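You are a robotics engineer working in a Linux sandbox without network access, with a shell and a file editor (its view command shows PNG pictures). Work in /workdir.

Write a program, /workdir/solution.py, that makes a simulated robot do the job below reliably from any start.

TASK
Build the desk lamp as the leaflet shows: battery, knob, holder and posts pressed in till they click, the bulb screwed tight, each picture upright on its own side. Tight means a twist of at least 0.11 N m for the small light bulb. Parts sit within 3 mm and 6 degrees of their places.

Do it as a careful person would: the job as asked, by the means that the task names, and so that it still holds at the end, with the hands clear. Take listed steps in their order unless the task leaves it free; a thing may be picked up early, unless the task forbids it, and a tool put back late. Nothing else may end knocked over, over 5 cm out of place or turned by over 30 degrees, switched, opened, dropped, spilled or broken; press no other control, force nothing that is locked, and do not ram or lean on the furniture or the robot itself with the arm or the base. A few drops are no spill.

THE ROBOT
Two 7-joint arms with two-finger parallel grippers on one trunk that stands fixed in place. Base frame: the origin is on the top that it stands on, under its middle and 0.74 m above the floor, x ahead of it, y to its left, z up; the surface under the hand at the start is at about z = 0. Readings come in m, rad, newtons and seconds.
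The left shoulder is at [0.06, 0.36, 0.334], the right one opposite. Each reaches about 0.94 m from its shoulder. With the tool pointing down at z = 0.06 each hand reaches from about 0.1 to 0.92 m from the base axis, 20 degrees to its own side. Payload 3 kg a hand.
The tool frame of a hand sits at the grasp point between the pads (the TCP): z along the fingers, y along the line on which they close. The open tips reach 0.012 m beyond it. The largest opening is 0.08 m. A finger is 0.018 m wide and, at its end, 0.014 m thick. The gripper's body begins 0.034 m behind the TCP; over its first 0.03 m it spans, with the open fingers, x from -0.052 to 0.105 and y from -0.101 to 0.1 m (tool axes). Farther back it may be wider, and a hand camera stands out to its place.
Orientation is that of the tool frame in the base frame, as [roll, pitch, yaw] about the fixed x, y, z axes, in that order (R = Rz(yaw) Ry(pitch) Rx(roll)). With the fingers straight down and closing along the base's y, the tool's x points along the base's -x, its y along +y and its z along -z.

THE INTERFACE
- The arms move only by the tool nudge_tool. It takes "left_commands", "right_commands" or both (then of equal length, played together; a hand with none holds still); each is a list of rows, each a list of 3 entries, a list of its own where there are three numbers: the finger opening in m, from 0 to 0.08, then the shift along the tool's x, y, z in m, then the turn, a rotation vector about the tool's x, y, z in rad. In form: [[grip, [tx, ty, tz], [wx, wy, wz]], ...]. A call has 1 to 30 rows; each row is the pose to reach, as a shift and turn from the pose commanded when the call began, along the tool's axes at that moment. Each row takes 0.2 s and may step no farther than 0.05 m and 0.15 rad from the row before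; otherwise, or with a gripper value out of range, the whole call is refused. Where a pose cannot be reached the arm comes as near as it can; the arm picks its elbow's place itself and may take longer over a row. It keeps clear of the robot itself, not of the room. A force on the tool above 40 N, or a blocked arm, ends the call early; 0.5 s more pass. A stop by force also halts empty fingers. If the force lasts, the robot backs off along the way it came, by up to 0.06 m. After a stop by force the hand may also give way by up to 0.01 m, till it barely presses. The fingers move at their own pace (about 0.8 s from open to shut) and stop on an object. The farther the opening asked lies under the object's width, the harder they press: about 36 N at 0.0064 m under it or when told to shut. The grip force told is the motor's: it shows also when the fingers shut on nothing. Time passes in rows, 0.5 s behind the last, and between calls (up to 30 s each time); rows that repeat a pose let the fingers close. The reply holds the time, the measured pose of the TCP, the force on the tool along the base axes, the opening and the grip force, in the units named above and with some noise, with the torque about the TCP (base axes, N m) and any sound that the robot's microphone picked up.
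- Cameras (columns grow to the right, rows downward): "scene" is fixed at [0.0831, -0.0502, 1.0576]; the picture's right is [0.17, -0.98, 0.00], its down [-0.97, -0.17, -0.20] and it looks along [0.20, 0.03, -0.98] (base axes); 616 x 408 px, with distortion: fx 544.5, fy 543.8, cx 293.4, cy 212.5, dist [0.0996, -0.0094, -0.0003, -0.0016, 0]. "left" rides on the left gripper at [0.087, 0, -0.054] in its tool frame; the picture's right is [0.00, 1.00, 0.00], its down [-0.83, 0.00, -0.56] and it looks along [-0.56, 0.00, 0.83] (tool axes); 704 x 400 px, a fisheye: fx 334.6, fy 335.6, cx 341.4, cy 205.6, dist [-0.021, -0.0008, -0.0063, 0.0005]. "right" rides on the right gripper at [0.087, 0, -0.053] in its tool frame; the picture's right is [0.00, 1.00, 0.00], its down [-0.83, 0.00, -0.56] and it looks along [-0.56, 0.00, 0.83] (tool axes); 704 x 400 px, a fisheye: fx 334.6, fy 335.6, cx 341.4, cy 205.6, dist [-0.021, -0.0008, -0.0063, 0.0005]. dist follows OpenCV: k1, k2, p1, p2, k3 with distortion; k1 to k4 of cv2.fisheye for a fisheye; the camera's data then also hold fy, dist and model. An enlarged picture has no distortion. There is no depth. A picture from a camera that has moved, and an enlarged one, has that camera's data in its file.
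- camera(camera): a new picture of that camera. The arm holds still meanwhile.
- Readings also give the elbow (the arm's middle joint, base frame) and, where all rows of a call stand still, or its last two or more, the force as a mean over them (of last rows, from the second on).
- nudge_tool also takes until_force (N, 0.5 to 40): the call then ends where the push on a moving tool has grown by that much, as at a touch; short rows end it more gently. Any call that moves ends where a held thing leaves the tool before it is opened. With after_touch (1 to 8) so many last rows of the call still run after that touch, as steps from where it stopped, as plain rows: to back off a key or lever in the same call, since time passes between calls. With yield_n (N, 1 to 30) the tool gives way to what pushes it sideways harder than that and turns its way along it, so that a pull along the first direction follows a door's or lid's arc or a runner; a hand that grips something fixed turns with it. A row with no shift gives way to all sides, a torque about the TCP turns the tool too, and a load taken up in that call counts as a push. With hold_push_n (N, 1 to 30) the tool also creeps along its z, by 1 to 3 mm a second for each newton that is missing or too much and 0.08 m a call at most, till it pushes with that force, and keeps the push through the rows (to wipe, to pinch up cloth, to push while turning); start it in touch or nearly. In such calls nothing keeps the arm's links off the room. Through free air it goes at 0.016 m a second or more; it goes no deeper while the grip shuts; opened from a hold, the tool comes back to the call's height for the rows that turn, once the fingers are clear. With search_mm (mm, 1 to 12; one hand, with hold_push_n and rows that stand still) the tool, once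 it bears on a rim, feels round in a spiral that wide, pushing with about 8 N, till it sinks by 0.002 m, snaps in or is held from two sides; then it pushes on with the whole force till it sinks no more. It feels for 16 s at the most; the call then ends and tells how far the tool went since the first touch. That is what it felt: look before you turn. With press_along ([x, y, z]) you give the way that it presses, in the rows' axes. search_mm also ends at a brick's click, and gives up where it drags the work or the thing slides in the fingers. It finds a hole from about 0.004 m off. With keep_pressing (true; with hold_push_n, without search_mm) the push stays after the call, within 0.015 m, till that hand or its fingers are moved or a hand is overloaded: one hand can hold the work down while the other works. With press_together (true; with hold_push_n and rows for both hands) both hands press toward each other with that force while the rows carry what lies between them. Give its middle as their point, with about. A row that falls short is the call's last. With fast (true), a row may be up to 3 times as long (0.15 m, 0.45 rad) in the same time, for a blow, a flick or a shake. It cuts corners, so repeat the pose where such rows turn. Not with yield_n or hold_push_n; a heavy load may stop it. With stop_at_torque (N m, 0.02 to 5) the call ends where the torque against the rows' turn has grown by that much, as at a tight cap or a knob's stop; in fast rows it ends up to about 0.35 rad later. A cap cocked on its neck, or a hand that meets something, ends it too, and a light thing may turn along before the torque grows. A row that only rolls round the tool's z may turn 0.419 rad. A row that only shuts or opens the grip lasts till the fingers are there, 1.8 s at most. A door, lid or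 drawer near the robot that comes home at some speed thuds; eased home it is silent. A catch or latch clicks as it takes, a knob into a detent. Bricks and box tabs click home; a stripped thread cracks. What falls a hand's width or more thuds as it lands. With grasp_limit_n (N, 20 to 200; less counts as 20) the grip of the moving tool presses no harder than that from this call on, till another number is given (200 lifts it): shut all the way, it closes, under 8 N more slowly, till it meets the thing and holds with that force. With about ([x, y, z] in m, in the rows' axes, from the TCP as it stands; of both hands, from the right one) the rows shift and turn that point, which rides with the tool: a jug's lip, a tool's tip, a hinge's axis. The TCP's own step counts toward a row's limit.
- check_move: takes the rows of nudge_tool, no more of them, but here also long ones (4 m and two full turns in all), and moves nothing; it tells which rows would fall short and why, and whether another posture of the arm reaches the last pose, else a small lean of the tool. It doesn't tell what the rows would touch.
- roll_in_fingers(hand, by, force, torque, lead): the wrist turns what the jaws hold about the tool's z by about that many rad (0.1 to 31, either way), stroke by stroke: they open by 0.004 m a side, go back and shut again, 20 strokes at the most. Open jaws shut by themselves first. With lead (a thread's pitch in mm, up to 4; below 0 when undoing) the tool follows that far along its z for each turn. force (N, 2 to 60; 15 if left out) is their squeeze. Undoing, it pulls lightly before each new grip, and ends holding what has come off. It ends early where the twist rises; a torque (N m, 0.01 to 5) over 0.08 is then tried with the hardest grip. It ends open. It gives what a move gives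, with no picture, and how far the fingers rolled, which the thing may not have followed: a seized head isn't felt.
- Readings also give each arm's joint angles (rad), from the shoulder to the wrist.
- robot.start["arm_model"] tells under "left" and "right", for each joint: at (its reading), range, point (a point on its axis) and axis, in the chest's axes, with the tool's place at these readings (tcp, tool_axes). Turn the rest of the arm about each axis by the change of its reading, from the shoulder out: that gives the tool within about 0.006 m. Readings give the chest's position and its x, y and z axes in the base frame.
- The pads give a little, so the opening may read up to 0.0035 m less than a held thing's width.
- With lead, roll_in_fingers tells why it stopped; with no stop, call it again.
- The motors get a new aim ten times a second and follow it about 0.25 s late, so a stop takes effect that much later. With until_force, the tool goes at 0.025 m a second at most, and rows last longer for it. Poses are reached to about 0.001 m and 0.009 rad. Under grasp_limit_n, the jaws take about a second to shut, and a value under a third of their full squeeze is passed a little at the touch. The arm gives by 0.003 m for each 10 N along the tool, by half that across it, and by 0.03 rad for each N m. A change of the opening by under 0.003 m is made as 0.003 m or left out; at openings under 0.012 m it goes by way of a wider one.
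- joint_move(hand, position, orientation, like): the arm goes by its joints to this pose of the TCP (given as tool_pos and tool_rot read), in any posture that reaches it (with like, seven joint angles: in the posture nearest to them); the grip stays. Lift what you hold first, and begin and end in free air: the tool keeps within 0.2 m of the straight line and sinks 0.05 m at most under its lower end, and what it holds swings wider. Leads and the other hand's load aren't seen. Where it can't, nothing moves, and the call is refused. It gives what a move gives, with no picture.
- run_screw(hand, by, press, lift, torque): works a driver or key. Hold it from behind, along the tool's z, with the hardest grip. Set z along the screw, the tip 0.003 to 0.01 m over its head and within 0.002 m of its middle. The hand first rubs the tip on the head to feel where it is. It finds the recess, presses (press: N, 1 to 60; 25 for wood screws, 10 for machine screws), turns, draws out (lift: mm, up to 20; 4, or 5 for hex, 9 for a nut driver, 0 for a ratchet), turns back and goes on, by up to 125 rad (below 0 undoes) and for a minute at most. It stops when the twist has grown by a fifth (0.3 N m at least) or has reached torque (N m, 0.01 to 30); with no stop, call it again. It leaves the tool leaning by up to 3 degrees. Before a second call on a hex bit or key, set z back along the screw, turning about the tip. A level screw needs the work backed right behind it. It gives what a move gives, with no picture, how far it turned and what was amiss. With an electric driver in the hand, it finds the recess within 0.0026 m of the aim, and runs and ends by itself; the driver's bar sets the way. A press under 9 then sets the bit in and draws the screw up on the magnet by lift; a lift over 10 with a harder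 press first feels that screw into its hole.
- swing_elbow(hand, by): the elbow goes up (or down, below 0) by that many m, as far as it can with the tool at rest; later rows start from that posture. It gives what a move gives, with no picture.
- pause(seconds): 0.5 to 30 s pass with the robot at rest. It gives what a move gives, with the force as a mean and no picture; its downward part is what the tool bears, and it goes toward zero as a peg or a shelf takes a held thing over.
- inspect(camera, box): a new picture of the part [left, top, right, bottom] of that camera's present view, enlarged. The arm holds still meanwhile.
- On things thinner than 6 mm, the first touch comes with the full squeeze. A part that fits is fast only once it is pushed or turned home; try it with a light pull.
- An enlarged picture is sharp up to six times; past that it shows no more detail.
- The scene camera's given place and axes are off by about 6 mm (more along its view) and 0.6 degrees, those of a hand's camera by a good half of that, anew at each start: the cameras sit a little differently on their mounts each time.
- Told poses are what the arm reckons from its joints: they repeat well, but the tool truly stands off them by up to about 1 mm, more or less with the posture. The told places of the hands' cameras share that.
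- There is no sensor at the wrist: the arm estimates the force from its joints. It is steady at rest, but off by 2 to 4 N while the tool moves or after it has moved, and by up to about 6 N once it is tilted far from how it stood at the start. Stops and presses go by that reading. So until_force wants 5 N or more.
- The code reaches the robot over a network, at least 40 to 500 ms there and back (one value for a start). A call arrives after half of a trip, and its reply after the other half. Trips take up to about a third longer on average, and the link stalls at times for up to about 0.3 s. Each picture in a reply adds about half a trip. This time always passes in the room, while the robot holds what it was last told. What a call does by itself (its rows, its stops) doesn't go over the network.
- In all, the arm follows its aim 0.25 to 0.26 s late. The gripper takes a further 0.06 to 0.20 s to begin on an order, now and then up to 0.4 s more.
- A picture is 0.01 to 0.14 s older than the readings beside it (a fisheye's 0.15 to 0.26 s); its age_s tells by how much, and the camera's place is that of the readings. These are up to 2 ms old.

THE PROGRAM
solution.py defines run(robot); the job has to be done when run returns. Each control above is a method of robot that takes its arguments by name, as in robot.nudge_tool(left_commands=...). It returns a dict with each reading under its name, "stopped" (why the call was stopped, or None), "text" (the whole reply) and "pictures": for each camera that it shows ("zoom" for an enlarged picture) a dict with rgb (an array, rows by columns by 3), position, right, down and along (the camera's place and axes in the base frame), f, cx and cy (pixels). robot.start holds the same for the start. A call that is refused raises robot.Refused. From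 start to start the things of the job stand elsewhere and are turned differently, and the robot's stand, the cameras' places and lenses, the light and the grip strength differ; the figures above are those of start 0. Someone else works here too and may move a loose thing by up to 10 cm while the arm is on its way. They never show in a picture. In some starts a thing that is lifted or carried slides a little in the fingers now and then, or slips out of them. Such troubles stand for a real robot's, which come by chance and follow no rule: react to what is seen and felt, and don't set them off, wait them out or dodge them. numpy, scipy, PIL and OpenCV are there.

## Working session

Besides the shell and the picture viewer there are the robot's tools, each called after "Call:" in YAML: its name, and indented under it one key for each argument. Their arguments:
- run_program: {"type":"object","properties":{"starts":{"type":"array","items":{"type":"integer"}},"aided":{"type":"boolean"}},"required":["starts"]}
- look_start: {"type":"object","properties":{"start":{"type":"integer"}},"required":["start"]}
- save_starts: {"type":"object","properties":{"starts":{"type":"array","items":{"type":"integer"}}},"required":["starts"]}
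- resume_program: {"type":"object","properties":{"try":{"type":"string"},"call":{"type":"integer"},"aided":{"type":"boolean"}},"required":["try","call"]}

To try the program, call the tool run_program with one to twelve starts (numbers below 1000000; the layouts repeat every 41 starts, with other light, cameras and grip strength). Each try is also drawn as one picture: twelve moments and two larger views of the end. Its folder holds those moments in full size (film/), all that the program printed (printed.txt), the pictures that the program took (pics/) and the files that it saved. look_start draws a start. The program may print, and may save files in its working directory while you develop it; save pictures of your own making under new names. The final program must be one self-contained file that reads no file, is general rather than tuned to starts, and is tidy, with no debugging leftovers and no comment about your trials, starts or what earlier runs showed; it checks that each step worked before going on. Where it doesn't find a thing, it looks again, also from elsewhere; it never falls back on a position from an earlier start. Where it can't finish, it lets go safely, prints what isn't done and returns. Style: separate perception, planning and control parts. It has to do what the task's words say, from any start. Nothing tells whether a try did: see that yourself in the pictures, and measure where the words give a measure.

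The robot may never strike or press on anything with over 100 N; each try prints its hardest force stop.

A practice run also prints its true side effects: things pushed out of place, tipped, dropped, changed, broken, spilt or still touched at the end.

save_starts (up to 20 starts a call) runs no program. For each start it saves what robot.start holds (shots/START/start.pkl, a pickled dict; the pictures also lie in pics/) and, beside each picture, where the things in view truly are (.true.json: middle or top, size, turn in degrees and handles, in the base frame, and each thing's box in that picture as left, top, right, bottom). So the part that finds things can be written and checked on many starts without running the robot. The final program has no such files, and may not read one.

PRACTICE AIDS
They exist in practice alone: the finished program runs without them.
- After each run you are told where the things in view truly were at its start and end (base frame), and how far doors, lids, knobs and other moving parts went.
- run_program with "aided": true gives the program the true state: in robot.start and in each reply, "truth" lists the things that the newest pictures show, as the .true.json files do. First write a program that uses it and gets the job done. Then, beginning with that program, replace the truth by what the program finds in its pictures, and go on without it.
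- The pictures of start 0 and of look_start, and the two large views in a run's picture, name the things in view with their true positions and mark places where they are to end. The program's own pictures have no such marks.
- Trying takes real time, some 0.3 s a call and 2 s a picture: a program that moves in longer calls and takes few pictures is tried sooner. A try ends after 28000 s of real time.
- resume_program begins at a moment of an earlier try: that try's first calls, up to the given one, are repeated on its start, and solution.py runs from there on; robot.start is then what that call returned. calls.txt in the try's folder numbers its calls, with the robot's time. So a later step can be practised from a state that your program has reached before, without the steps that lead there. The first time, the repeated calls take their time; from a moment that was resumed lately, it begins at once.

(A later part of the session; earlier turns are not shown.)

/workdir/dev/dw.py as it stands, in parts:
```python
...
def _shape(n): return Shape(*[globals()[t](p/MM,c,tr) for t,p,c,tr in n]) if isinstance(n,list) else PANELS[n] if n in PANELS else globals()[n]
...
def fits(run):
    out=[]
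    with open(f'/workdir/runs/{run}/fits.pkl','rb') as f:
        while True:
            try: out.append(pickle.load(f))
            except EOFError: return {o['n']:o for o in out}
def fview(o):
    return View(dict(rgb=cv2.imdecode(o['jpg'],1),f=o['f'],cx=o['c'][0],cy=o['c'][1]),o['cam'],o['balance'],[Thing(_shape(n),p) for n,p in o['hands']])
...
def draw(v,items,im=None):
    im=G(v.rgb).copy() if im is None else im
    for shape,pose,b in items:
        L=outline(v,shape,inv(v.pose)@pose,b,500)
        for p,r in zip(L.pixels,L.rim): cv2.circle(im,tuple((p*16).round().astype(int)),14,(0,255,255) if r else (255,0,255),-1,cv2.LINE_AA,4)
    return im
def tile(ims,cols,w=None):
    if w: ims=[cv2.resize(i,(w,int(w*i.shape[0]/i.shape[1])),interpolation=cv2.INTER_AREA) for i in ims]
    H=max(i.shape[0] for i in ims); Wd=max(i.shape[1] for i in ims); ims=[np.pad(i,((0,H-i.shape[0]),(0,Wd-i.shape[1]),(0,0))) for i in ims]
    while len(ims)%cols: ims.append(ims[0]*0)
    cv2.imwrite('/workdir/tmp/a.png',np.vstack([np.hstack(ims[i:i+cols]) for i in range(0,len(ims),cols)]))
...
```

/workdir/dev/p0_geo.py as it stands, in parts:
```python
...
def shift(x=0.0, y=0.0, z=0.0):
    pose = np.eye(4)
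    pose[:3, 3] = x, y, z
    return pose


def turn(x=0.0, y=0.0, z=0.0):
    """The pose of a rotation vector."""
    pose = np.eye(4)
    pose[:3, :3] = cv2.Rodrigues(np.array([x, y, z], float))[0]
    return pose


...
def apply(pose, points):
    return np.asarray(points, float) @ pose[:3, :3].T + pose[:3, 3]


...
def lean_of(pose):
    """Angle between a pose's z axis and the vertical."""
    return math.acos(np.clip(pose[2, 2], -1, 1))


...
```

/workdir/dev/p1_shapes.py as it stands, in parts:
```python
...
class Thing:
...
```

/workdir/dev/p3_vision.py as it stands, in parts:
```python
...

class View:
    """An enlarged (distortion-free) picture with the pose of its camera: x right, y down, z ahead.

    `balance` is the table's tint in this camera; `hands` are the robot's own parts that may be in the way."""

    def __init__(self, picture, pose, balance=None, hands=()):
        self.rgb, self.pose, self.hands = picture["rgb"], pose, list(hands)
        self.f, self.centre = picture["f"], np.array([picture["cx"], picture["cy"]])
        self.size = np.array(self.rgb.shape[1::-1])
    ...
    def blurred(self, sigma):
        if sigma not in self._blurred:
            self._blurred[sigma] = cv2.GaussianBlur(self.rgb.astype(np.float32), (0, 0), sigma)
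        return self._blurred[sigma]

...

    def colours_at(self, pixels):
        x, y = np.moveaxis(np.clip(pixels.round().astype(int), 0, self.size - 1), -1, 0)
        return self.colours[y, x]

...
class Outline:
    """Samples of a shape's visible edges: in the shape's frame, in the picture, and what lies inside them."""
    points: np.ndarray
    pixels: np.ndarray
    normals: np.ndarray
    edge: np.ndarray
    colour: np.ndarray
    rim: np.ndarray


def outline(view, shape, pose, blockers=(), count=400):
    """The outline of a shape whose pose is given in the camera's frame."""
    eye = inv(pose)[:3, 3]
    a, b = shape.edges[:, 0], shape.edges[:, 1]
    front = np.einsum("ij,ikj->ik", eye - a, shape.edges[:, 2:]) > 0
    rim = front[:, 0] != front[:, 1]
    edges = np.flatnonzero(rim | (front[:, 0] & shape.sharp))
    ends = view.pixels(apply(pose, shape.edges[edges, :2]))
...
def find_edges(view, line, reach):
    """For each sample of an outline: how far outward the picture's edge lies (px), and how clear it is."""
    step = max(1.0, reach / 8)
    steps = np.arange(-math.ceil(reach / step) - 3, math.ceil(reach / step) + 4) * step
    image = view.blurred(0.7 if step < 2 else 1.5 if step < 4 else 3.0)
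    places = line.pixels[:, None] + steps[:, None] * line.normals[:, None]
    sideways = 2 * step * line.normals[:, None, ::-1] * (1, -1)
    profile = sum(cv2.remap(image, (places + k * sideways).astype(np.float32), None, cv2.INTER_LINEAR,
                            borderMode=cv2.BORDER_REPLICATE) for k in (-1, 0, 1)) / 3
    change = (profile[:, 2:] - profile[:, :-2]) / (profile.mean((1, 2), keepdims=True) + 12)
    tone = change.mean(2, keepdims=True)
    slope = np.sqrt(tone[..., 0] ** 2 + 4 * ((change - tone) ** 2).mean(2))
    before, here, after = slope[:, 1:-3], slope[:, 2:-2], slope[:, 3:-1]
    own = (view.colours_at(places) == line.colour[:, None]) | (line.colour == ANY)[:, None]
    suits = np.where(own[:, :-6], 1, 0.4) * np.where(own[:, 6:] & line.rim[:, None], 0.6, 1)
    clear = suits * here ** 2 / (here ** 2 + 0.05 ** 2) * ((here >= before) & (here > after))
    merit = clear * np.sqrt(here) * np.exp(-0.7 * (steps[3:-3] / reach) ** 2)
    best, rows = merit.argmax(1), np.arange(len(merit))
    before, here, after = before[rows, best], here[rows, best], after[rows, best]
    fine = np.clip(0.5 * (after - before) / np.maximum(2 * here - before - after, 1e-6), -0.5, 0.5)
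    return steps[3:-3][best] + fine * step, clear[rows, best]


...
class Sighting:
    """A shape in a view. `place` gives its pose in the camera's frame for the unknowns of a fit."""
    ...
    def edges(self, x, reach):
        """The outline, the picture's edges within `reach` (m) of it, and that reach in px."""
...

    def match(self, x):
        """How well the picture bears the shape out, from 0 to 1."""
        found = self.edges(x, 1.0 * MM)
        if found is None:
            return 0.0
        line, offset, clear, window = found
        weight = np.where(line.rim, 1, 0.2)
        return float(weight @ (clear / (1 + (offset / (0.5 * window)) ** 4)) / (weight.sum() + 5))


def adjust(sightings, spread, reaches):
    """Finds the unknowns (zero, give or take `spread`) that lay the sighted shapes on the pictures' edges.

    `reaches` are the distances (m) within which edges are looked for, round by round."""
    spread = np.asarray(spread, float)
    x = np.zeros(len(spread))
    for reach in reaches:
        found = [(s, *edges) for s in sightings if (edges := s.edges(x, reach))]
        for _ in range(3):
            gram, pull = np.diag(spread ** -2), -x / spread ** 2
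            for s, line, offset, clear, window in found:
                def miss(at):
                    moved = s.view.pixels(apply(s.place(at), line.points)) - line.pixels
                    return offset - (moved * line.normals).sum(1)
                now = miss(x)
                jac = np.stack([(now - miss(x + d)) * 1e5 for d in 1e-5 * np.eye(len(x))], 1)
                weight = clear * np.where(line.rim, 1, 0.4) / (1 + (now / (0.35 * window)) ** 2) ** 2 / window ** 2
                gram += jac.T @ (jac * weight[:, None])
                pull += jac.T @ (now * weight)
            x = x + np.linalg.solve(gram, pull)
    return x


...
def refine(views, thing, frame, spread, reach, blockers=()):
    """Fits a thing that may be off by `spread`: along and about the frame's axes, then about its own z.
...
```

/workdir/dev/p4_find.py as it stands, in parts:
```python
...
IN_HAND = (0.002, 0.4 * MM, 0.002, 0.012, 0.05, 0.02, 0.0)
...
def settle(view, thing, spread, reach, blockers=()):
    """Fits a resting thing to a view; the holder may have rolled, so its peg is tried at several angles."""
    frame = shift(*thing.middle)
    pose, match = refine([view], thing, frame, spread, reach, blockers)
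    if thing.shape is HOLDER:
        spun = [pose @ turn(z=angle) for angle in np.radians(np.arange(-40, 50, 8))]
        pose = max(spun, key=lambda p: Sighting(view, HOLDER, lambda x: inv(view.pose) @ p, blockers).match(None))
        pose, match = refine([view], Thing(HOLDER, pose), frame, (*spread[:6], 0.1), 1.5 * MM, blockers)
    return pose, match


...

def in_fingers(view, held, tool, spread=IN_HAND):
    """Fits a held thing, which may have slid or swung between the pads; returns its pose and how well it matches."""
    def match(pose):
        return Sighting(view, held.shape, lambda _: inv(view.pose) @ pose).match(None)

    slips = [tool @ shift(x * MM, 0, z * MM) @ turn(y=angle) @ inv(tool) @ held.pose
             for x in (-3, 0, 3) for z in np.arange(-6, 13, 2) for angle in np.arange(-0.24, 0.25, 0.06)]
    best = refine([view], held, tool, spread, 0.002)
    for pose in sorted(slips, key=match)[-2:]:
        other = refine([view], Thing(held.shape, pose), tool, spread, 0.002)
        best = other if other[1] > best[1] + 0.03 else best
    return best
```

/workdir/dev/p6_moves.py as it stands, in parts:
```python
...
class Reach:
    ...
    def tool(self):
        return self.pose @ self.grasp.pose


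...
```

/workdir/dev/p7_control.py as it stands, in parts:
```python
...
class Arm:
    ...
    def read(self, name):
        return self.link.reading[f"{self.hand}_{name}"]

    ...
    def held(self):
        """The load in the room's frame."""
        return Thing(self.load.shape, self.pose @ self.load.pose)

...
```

View /workdir/tmp/a.png

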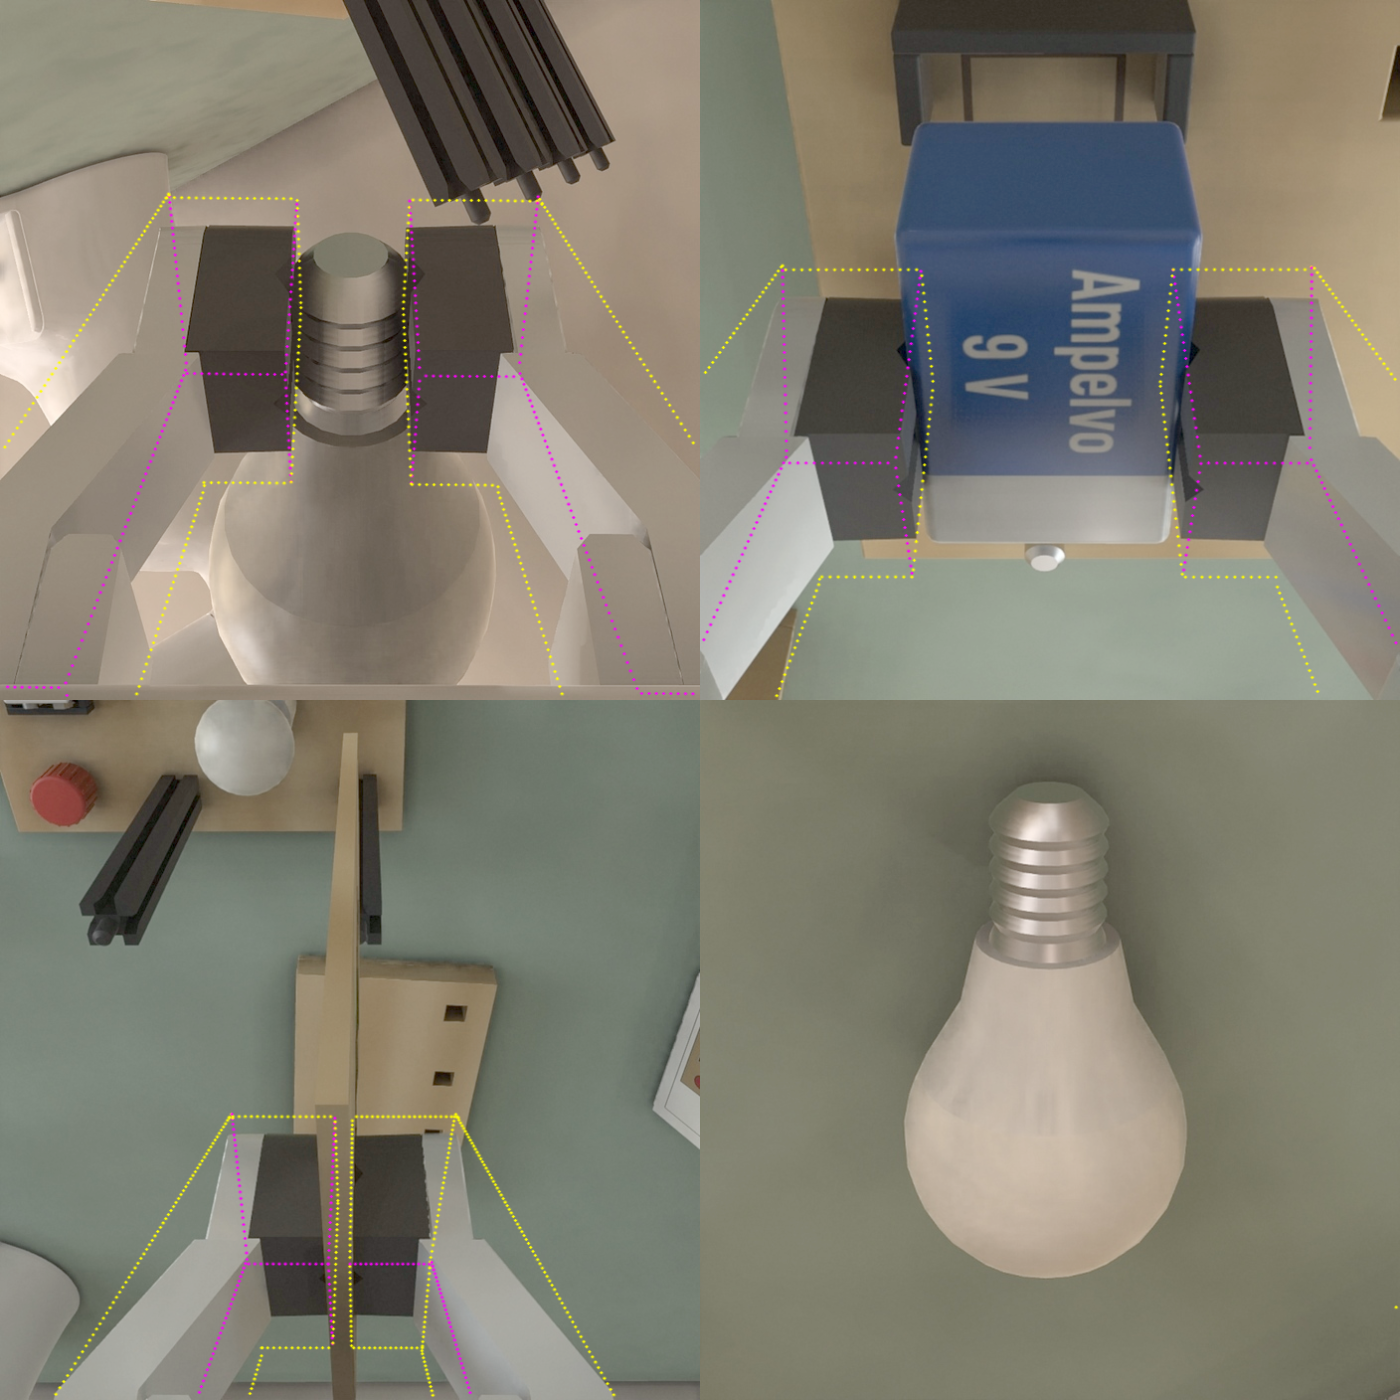

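```bash
cd /workdir/dev; cat > t_slide.py <<'EOF'
exec(open('/workdir/dev/dw.py').read().split("if __name__")[0])
import collections
rng=np.random.default_rng(0); cases=collections.defaultdict(list)
for run in sys.argv[1].split(','):
    F=fits(run); seen=set()
    for n,o in F.items():
        if isinstance(o['shape'],list) or o['call'] in seen: continue
        own=np.linalg.norm((inv(o['tool'])@o['pose'])[:3,3])<.13
        if o['who'] in('gauge','gauge_panel') and own and o['match']>.4 and (o['who']=='gauge' or o['reach']<.0015):
            seen.add(o['call']); cases['panel' if o['shape'] in PANELS else o['shape']].append(o)
N=int(sys.argv[2])
for k,os_ in cases.items():
    if len(sys.argv)>3 and k not in sys.argv[3].split(','): continue
    errs=[]; t0=time.time()
    for i in range(N):
        o=os_[i%len(os_)] if len(os_)<N else os_[i*len(os_)//N]; v=fview(o); S=_shape(o['shape']); tool=o['tool']
        v.hands=[Thing(FINGER,h.pose) for h in v.hands[:2]]
        ref,m0=in_fingers(v,Thing(S,o['pose']),tool)
        d=(rng.uniform(-3,3)*MM,rng.uniform(-3,9)*MM,rng.uniform(-.15,.15)) if i%2 else (0,rng.uniform(2,10)*MM,0)
        prior=tool@inv(shift(d[0],0,d[1])@turn(y=d[2]))@inv(tool)@ref
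        pose,m=in_fingers(v,Thing(S,prior),tool)
        e=(inv(ref)@pose); errs.append('%.1f/%.1f/%.0f(%.2f>%.2f)'%(np.linalg.norm(e[:2,3])*1e3,abs(e[2,3])*1e3,lean_of(e)*1e3,m0,m))
    print(k,len(os_),'%.1fs'%((time.time()-t0)/N/2),' '.join(errs),flush=True)
EOF
python3 t_slide.py 015_start1,015_start2,015_start4,015_start5 10
```

```text
BATTERY 8 0.5s 0.0/0.0/1(0.80>0.80) 0.0/0.0/0(0.80>0.80) 0.0/0.0/0(0.81>0.81) 0.0/0.0/0(0.81>0.81) 0.0/0.0/0(0.77>0.77) 0.0/0.0/4(0.78>0.77) 0.1/0.0/2(0.82>0.82) 0.0/0.0/1(0.83>0.82) 0.0/0.0/1(0.80>0.80) 0.0/0.0/1(0.80>0.80)
KNOB 8 0.4s 0.2/0.1/3(0.80>0.80) 0.6/0.2/9(0.82>0.81) 0.4/0.2/13(0.96>0.95) 1.1/0.6/45(0.96>0.94) 0.0/0.0/2(0.95>0.95) 0.8/0.4/30(0.96>0.95) 1.8/0.9/82(0.95>0.91) 0.3/0.2/10(0.95>0.94) 0.4/0.1/7(0.80>0.81) 0.1/0.0/1(0.82>0.81)
HOLDER 16 0.4s 0.0/0.0/1(0.86>0.85) 0.1/0.1/2(0.55>0.56) 0.0/0.0/1(0.77>0.77) 0.1/0.0/1(0.73>0.73) 0.0/0.0/1(0.72>0.73) 0.0/0.0/1(0.47>0.47) 0.1/0.0/1(0.85>0.80) 0.1/0.0/1(0.69>0.69) 0.0/0.0/1(0.61>0.60) 0.0/0.0/1(0.74>0.73)
BULB 9 0.8s 2.9/0.1/66(0.82>0.84) 2.7/1.4/49(0.49>0.50) 2.7/0.2/61(0.88>0.87) 5.8/1.1/127(0.56>0.56) 1.8/0.8/109(0.63>0.48) 0.1/0.2/7(0.64>0.66) 0.2/0.1/5(0.58>0.59) 0.0/0.0/1(0.70>0.69) 1.7/0.7/97(0.67>0.54) 3.8/0.2/88(0.82>0.84)
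POST 16 0.6s 0.9/2.0/12(0.72>0.72) 0.0/0.1/1(0.73>0.73) 2.0/9.0/46(0.81>0.81) 0.0/0.1/2(0.83>0.83) 0.0/0.0/0(0.81>0.81) 0.9/10.0/22(0.81>0.75) 0.0/0.0/0(0.79>0.80) 0.3/10.8/6(0.81>0.79) 1.7/8.8/42(0.80>0.75) 0.4/13.3/7(0.81>0.79)
panel 13 0.4s 0.1/0.8/5(0.71>0.71) 2.0/0.5/10(0.72>0.71) 0.2/3.3/4(0.73>0.71) 0.2/1.3/34(0.70>0.72) 0.6/2.0/5(0.63>0.63) 2.3/0.9/47(0.77>0.77) 3.2/1.3/49(0.82>0.81) 15.2/5.1/222(0.83>0.84) 17.7/7.2/231(0.80>0.87) 11.2/2.1/139(0.81>0.83)
```

```bash
cd /workdir/dev; grep -h "gauge BULB\|gauge POST\|gauge KNOB" ../runs/015_start4/printed.txt | awk '{print $2,$4,$6,$8}' | tr '\n' ';'; python3 - <<'EOF'
exec(open('/workdir/dev/dw.py').read().split("if __name__")[0])
F=fits('015_start4'); ims=[]
pick=lambda s,k:[o for o in F.values() if o['who']=='gauge' and o['shape']==s][k]
for o in (pick('BULB',0),pick('BULB',-1),pick('POST',0),pick('KNOB',-1),F[126],F[137]):
    v=fview(o); v.hands=[Thing(FINGER,h.pose) for h in v.hands[:2]]; ims.append(draw(v,[(_shape(o['shape']),o['pose'],[])])); print(v.rgb.shape,v.f)
tile(ims,3,560)
EOF
```

```text
23 123) KNOB 0.96;24 123) KNOB 0.96;25 123) KNOB 0.96;27 127) KNOB 0.96;28 127) KNOB 0.96;29 127) KNOB 0.96;60 260) BULB 0.89;61 260) BULB 0.89;62 260) BULB 0.89;64 285) BULB 0.42;65 285) BULB 0.41;66 285) BULB 0.45;69 300) BULB 0.51;70 300) BULB 0.48;71 300) BULB 0.51;73 304) BULB 0.52;74 304) BULB 0.52;75 304) BULB 0.65;80 412) POST 0.73;81 412) POST 0.72;82 412) POST 0.73;84 416) POST 0.73;85 416) POST 0.71;86 416) POST 0.73;91 449) POST 0.83;92 449) POST 0.75;93 449) POST 0.83;95 453) POST 0.81;96 453) POST 0.75;97 453) POST 0.81;102 483) POST 0.85;103 483) POST 0.77;104 483) POST 0.85;106 487) POST 0.84;107 487) POST 0.81;108 487) POST 0.84;113 519) POST 0.83;114 519) POST 0.74;115 519) POST 0.83;117 523) POST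 0.80;118 523) POST 0.72;119 523) POST 0.80;(704, 704, 3) 827.6
(704, 704, 3) 774.3
(704, 704, 3) 745.7
(704, 704, 3) 1042.9
(704, 704, 3) 700.9
(704, 704, 3) 816.9
```

View /workdir/tmp/a.png

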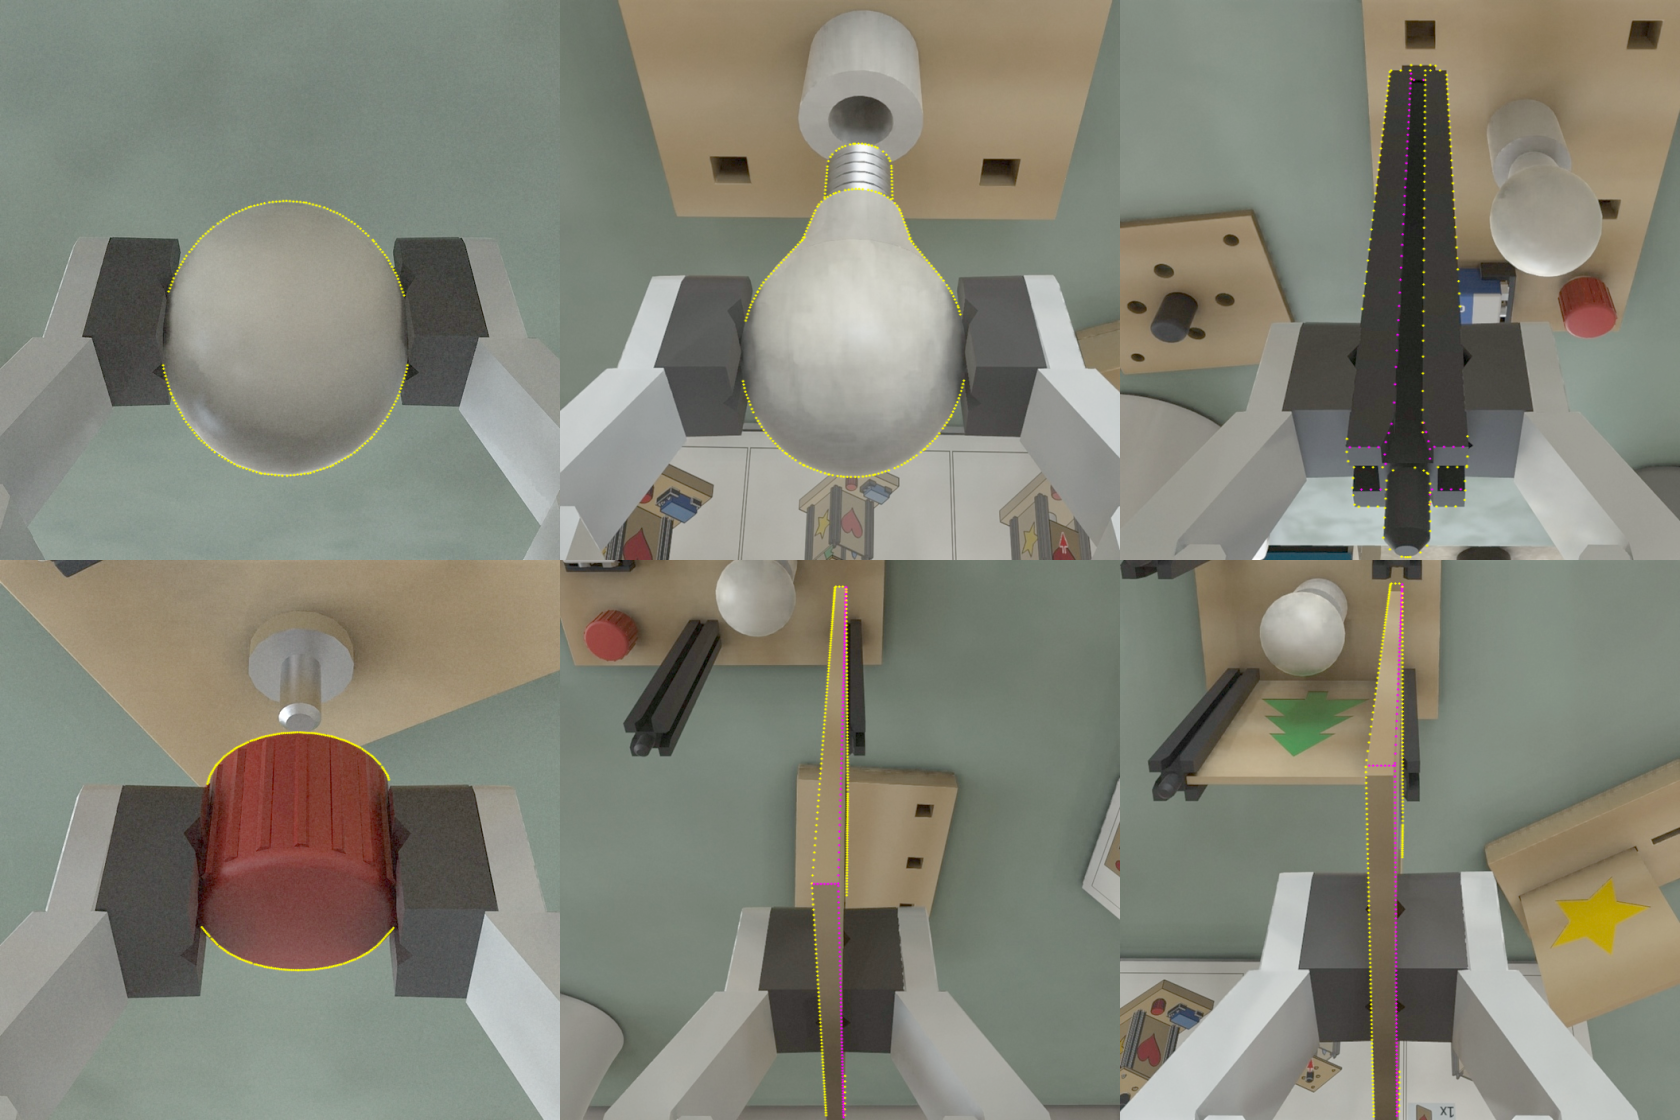

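```bash
cd /workdir/dev; cat > ed.py <<'EOF'
def sub(f,*pairs):
    s=open('/workdir/dev/'+f).read()
    for a,b in pairs:
        assert s.count(a)==1,(f,a,s.count(a))
        s=s.replace(a,b)
    open('/workdir/dev/'+f,'w').write(s)
def cut(f,first,last,new):
    """replace from the text `first` up to (not including) the text `last` (None: the end)"""
    s=open('/workdir/dev/'+f).read()
    assert s.count(first)==1,(f,first,s.count(first))
    a=s.index(first); b=len(s) if last is None else s.index(last,a+1)
    open('/workdir/dev/'+f,'w').write(s[:a]+new+s[b:])
EOF
python3 - <<'EOF'
from ed import *
cut('p3_vision.py','    def match(self, x):','\n\ndef adjust','''    def match(self, x, reach=1.0 * MM):
        """How well the picture bears the shape out, from 0 to 1; edges of a rare direction count for more."""
        found = self.edges(x, reach)
        if found is None:
            return 0.0
        line, offset, clear, window = found
        weight = np.where(line.rim, 1, 0.3)
        weight = weight / ((line.normals @ line.normals.T) ** 8 @ weight + 10)
        return float(weight @ (clear / (1 + (offset / (0.5 * window)) ** 4)) / (weight.sum() + 0.1))


def match_of(view, shape, pose, blockers=(), reach=1.0 * MM):
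    return Sighting(view, shape, lambda _: inv(view.pose) @ pose, blockers).match(None, reach)
''')
sub('p4_find.py',("Sighting(view, HOLDER, lambda x: inv(view.pose) @ p, blockers).match(None)","match_of(view, HOLDER, p, blockers)"))
cut('p4_find.py','def in_fingers',None,'''def in_fingers(view, held, tool, spread=IN_HAND):
    """Fits a held thing, which may have slid or swung between the pads; returns its pose and how well it matches."""
    local = inv(tool) @ held.pose
    swing = min(0.06, 0.002 / np.linalg.norm(apply(local, held.shape.points), axis=1).max())
    slips = [tool @ shift(x * MM, 0, z * MM) @ turn(y=k * swing) @ local for x in (-4, -2, 0, 2, 4)
             for z in np.arange(-6, 13, 2) for k in range(-int(0.25 / swing), int(0.25 / swing) + 1)]
    best = refine([view], held, tool, spread, 0.002)
    needed = best[1] + 0.03
    for pose in sorted(slips, key=lambda slip: match_of(view, held.shape, slip, reach=0.0025))[-5:]:
        for reach in (0.0025, 0.001):
            pose, match = refine([view], Thing(held.shape, pose), tool, spread, reach)
        if match > needed:
            best, needed = (pose, match), match
    return best
''')
EOF
python3 t_slide.py 015_start1,015_start2,015_start4,015_start5 10
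```

```text
BATTERY 8 4.7s 0.0/0.0/1(0.77>0.77) 0.0/0.0/0(0.77>0.77) 0.0/0.0/0(0.79>0.79) 0.0/0.0/0(0.79>0.79) 0.0/0.0/1(0.75>0.75) 0.0/0.0/0(0.76>0.76) 0.1/0.0/3(0.79>0.78) 0.1/0.0/1(0.80>0.80) 0.0/0.0/1(0.77>0.77) 0.0/0.0/1(0.77>0.77)
KNOB 8 2.6s 0.2/0.1/3(0.81>0.80) 0.2/0.1/4(0.82>0.80) 0.1/0.1/4(0.94>0.94) 0.3/0.2/11(0.94>0.94) 0.2/0.1/8(0.93>0.94) 0.3/0.2/11(0.95>0.95) 0.1/0.1/4(0.91>0.92) 0.0/0.0/2(0.93>0.92) 0.2/0.0/3(0.81>0.81) 0.1/0.0/3(0.82>0.82)
HOLDER 16 2.7s 0.0/0.0/1(0.82>0.82) 0.0/0.0/0(0.55>0.55) 0.0/0.0/0(0.78>0.78) 0.1/0.0/1(0.71>0.71) 0.0/0.0/0(0.72>0.73) 0.0/0.0/0(0.47>0.47) 0.0/0.0/1(0.84>0.84) 0.1/0.0/1(0.70>0.69) 0.1/0.0/0(0.57>0.58) 0.0/0.0/0(0.75>0.75)
BULB 9 2.8s 5.8/0.4/135(0.82>0.84) 2.2/1.2/37(0.50>0.52) 4.5/0.3/104(0.88>0.88) 1.0/0.9/14(0.56>0.59) 0.0/0.0/1(0.62>0.62) 0.2/0.3/4(0.62>0.64) 0.2/0.1/5(0.58>0.60) 0.0/0.0/1(0.68>0.68) 0.0/0.0/1(0.65>0.65) 4.2/0.2/97(0.82>0.83)
POST 16 7.4s 5.6/12.8/85(0.63>0.59) 0.0/0.0/0(0.63>0.64) 0.0/0.0/1(0.72>0.73) 4.0/9.2/96(0.77>0.68) 0.0/0.0/1(0.73>0.74) 0.1/0.1/2(0.74>0.75) 0.1/0.2/4(0.73>0.69) 3.6/8.3/72(0.73>0.64) 0.0/0.0/1(0.71>0.73) 2.7/6.3/48(0.73>0.66)
Still running in the background as job /tmp/bash_jobs.1000/bea721106037 (pid 4754).
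```

```bash
kill -- -$(cat /tmp/bash_jobs.1000/bea721106037/pid); cd /workdir/dev; python3 - <<'EOF'
from ed import *
sub('p3_vision.py',
('''    def colours_at(self, pixels):''','''    def edge_maps(self, width):
        """For normals at 0, 45, 90 and 135 degrees: how clear an edge lies within about `width` px of each pixel."""
        image, maps = np.log(self.blurred(1.5) + 12), []
        down, across = np.gradient(image, axis=(0, 1))
        for angle in np.arange(4) * math.pi / 4:
            slope = contrast(math.cos(angle) * across + math.sin(angle) * down)
            near = cv2.dilate(slope ** 2 / (slope ** 2 + 0.02 ** 2), np.ones((int(width) | 1,) * 2, np.uint8))
            maps.append(cv2.GaussianBlur(near, (0, 0), width / 2))
        return np.array(maps)

    def colours_at(self, pixels):'''),
('''class View:''','''def contrast(change):
    """The size of a change in red, green and blue; a change of hue counts for more than one of brightness."""
    return np.sqrt(change.mean(-1) ** 2 + 4 * change.var(-1))


class View:'''),
('''    change = (profile[:, 2:] - profile[:, :-2]) / (profile.mean((1, 2), keepdims=True) + 12)
    tone = change.mean(2, keepdims=True)
    slope = np.sqrt(tone[..., 0] ** 2 + 4 * ((change - tone) ** 2).mean(2))
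''','''    slope = contrast((profile[:, 2:] - profile[:, :-2]) / (profile.mean((1, 2), keepdims=True) + 12))
'''),
('''    rim: np.ndarray

''','''    rim: np.ndarray

    @property
    def weights(self):
        """What each sample counts for in a match: more on the rim, and more if its direction is rare."""
        weight = np.where(self.rim, 1, 0.3)
        weight = weight / ((self.normals @ self.normals.T) ** 8 @ weight + 10)
        return weight / (weight.sum() + 0.1)

'''))
cut('p3_vision.py','    def match(self, x, reach','\n\ndef adjust','''    def match(self, x):
        """How well the picture bears the shape out, from 0 to 1."""
        found = self.edges(x, 1.0 * MM)
        if found is None:
            return 0.0
        line, offset, clear, window = found
        return float(line.weights @ (clear / (1 + (offset / (0.5 * window)) ** 4)))


def match_of(view, shape, pose, blockers=()):
    return Sighting(view, shape, lambda _: inv(view.pose) @ pose, blockers).match(None)


def likeliest(view, thing, poses, count):
    """Of many poses near a thing's own, the few distinct ones that lay its outline best on the picture's edges."""
    line = outline(view, thing.shape, inv(view.pose) @ thing.pose, count=250)
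    seen = inv(view.pose) @ poses
    pixels = view.pixels(line.points @ seen[:, :3, :3].transpose(0, 2, 1) + seen[:, None, :3, 3])
    x, y = np.moveaxis(np.clip(pixels.round().astype(int), 0, view.size - 1), -1, 0)
    facing = np.round(np.arctan2(*line.normals.T[::-1]) * 4 / math.pi).astype(int) % 4
    scores, best = view.edge_maps(5)[facing, y, x] @ line.weights, []
    for _ in range(count):
        best.append(int(np.argmax(scores)))
        scores[np.abs(pixels - pixels[best[-1]]).max((1, 2), initial=0) < 15] = -1
    return poses[best]
''')
cut('p4_find.py','def in_fingers',None,'''def in_fingers(view, held, tool, spread=IN_HAND):
    """Fits a held thing, which may have slid or swung between the pads; returns its pose and how well it matches."""
    local = inv(tool) @ held.pose
    steps = int(0.25 * np.linalg.norm(apply(local, held.shape.points), axis=1).max() / (1.2 * MM))
    slides = np.array([shift(x * MM, 0, z * MM) for x in range(-4, 5) for z in range(-6, 14)])
    swings = np.array([turn(y=angle) for angle in np.linspace(-0.25, 0.25, 2 * steps + 1)])
    best = refine([view], held, tool, spread, 0.002)
    needed = best[1] + 0.03
    for pose in likeliest(view, held, (tool @ slides[:, None] @ swings @ local).reshape(-1, 4, 4), 5):
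        for reach in (0.002, 0.001):
            pose, match = refine([view], Thing(held.shape, pose), tool, spread, reach)
        if match > needed:
            best, needed = (pose, match), match
    return best
''')
EOF
export OMP_NUM_THREADS=1 OPENBLAS_NUM_THREADS=1; timeout 500 python3 t_slide.py 015_start1,015_start2,015_start4,015_start5 12 POST,panel,KNOB
```

```text
KNOB 8 0.3s 0.2/0.1/4(0.81>0.80) 0.0/0.0/2(0.82>0.81) 0.3/0.2/13(0.94>0.94) 0.4/0.2/14(0.94>0.94) 0.0/0.0/2(0.93>0.93) 0.1/0.1/3(0.95>0.94) 0.1/0.1/4(0.91>0.92) 0.1/0.0/3(0.93>0.93) 0.2/0.1/4(0.81>0.81) 0.1/0.0/3(0.82>0.80) 0.1/0.1/2(0.94>0.94) 0.2/0.1/9(0.94>0.94)
POST 16 0.5s 0.0/0.0/0(0.63>0.63) 0.0/0.0/0(0.63>0.64) 0.0/0.1/2(0.76>0.76) 0.0/0.0/0(0.77>0.77) 0.0/0.0/0(0.74>0.74) 0.0/0.0/0(0.73>0.74) 0.0/0.0/0(0.74>0.74) 0.0/0.0/0(0.69>0.68) 0.0/0.0/0(0.71>0.71) 0.0/0.0/0(0.71>0.73) 0.0/0.0/0(0.71>0.71) 0.1/0.1/1(0.73>0.74)
panel 13 0.5s 0.1/0.3/2(0.67>0.66) 0.4/1.6/10(0.73>0.73) 0.4/2.2/7(0.73>0.75) 0.3/2.1/7(0.70>0.70) 0.1/0.4/2(0.59>0.60) 8.6/0.6/113(0.64>0.53) 0.1/0.3/2(0.72>0.72) 4.8/0.5/36(0.75>0.76) 0.1/0.7/3(0.81>0.81) 0.2/0.6/2(0.83>0.83) 12.2/9.2/138(0.73>0.73) 9.3/1.2/136(0.69>0.78)bash: kill: (-4754) - No such process
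```

```bash
cd /workdir/dev; export OMP_NUM_THREADS=1 OPENBLAS_NUM_THREADS=1; python3 - <<'EOF'
exec(open('/workdir/dev/dw.py').read().split("if __name__")[0])
ims=[]
for run in ('015_start4','015_start5'):
    for n,o in fits(run).items():
        if o['who']=='gauge_panel' and not isinstance(o['shape'],list) and o['reach']<.0015 and o['match']>.4:
            v=fview(o); v.hands=[Thing(FINGER,h.pose) for h in v.hands[:2]]; S=_shape(o['shape']); tool=o['tool']
            pose,m=in_fingers(v,Thing(S,o['pose']),tool); L=inv(tool)@pose
            print(run,n,'%.2f'%m,L[:3,3]*1e3,apply(L,(0,0,.1))*1e3)
            im=draw(v,[(S,pose,[])]); cv2.putText(im,str(n),(260,650),0,1,(255,255,255),2); ims.append(im[:,250:450])
tile(ims,7)
EOF
```

```text
015_start4 126 0.67 [-0.01 -0.03 99.94] [-0.11 -0.08 -0.06]
015_start4 130 0.73 [ 3.6   0.11 98.41] [ 2.2   0.06 -1.58]
015_start4 137 0.73 [-18.84   0.23  96.09] [ 2.28  0.08 -1.65]
015_start4 141 0.70 [-18.1    0.22  91.65] [ 5.1   0.39 -5.62]
015_start4 145 0.59 [-11.42   0.24  95.91] [ 4.92  0.2  -2.75]
015_start4 149 0.64 [-15.     0.02  94.35] [ 4.62  0.23 -3.71]
015_start5 112 0.72 [-0.35 -0.48 99.17] [ 0.61 -0.29 -0.83]
015_start5 116 0.75 [-0.32 -0.5  99.19] [ 0.61 -0.29 -0.81]
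015_start5 123 0.81 [-19.54  -0.21  98.45] [ 0.56 -0.27  0.49]
015_start5 127 0.83 [-25.51  -0.29  95.92] [-0.15 -0.27 -0.81]
015_start5 131 0.73 [-16.54  -0.39 105.01] [-2.56 -0.24  5.99]
015_start5 135 0.69 [-11.15  -0.47  99.68] [-3.53 -0.28 -0.03]
015_start5 139 0.80 [-19.44  -0.16 101.53] [-1.4  -0.23  3.18]
```

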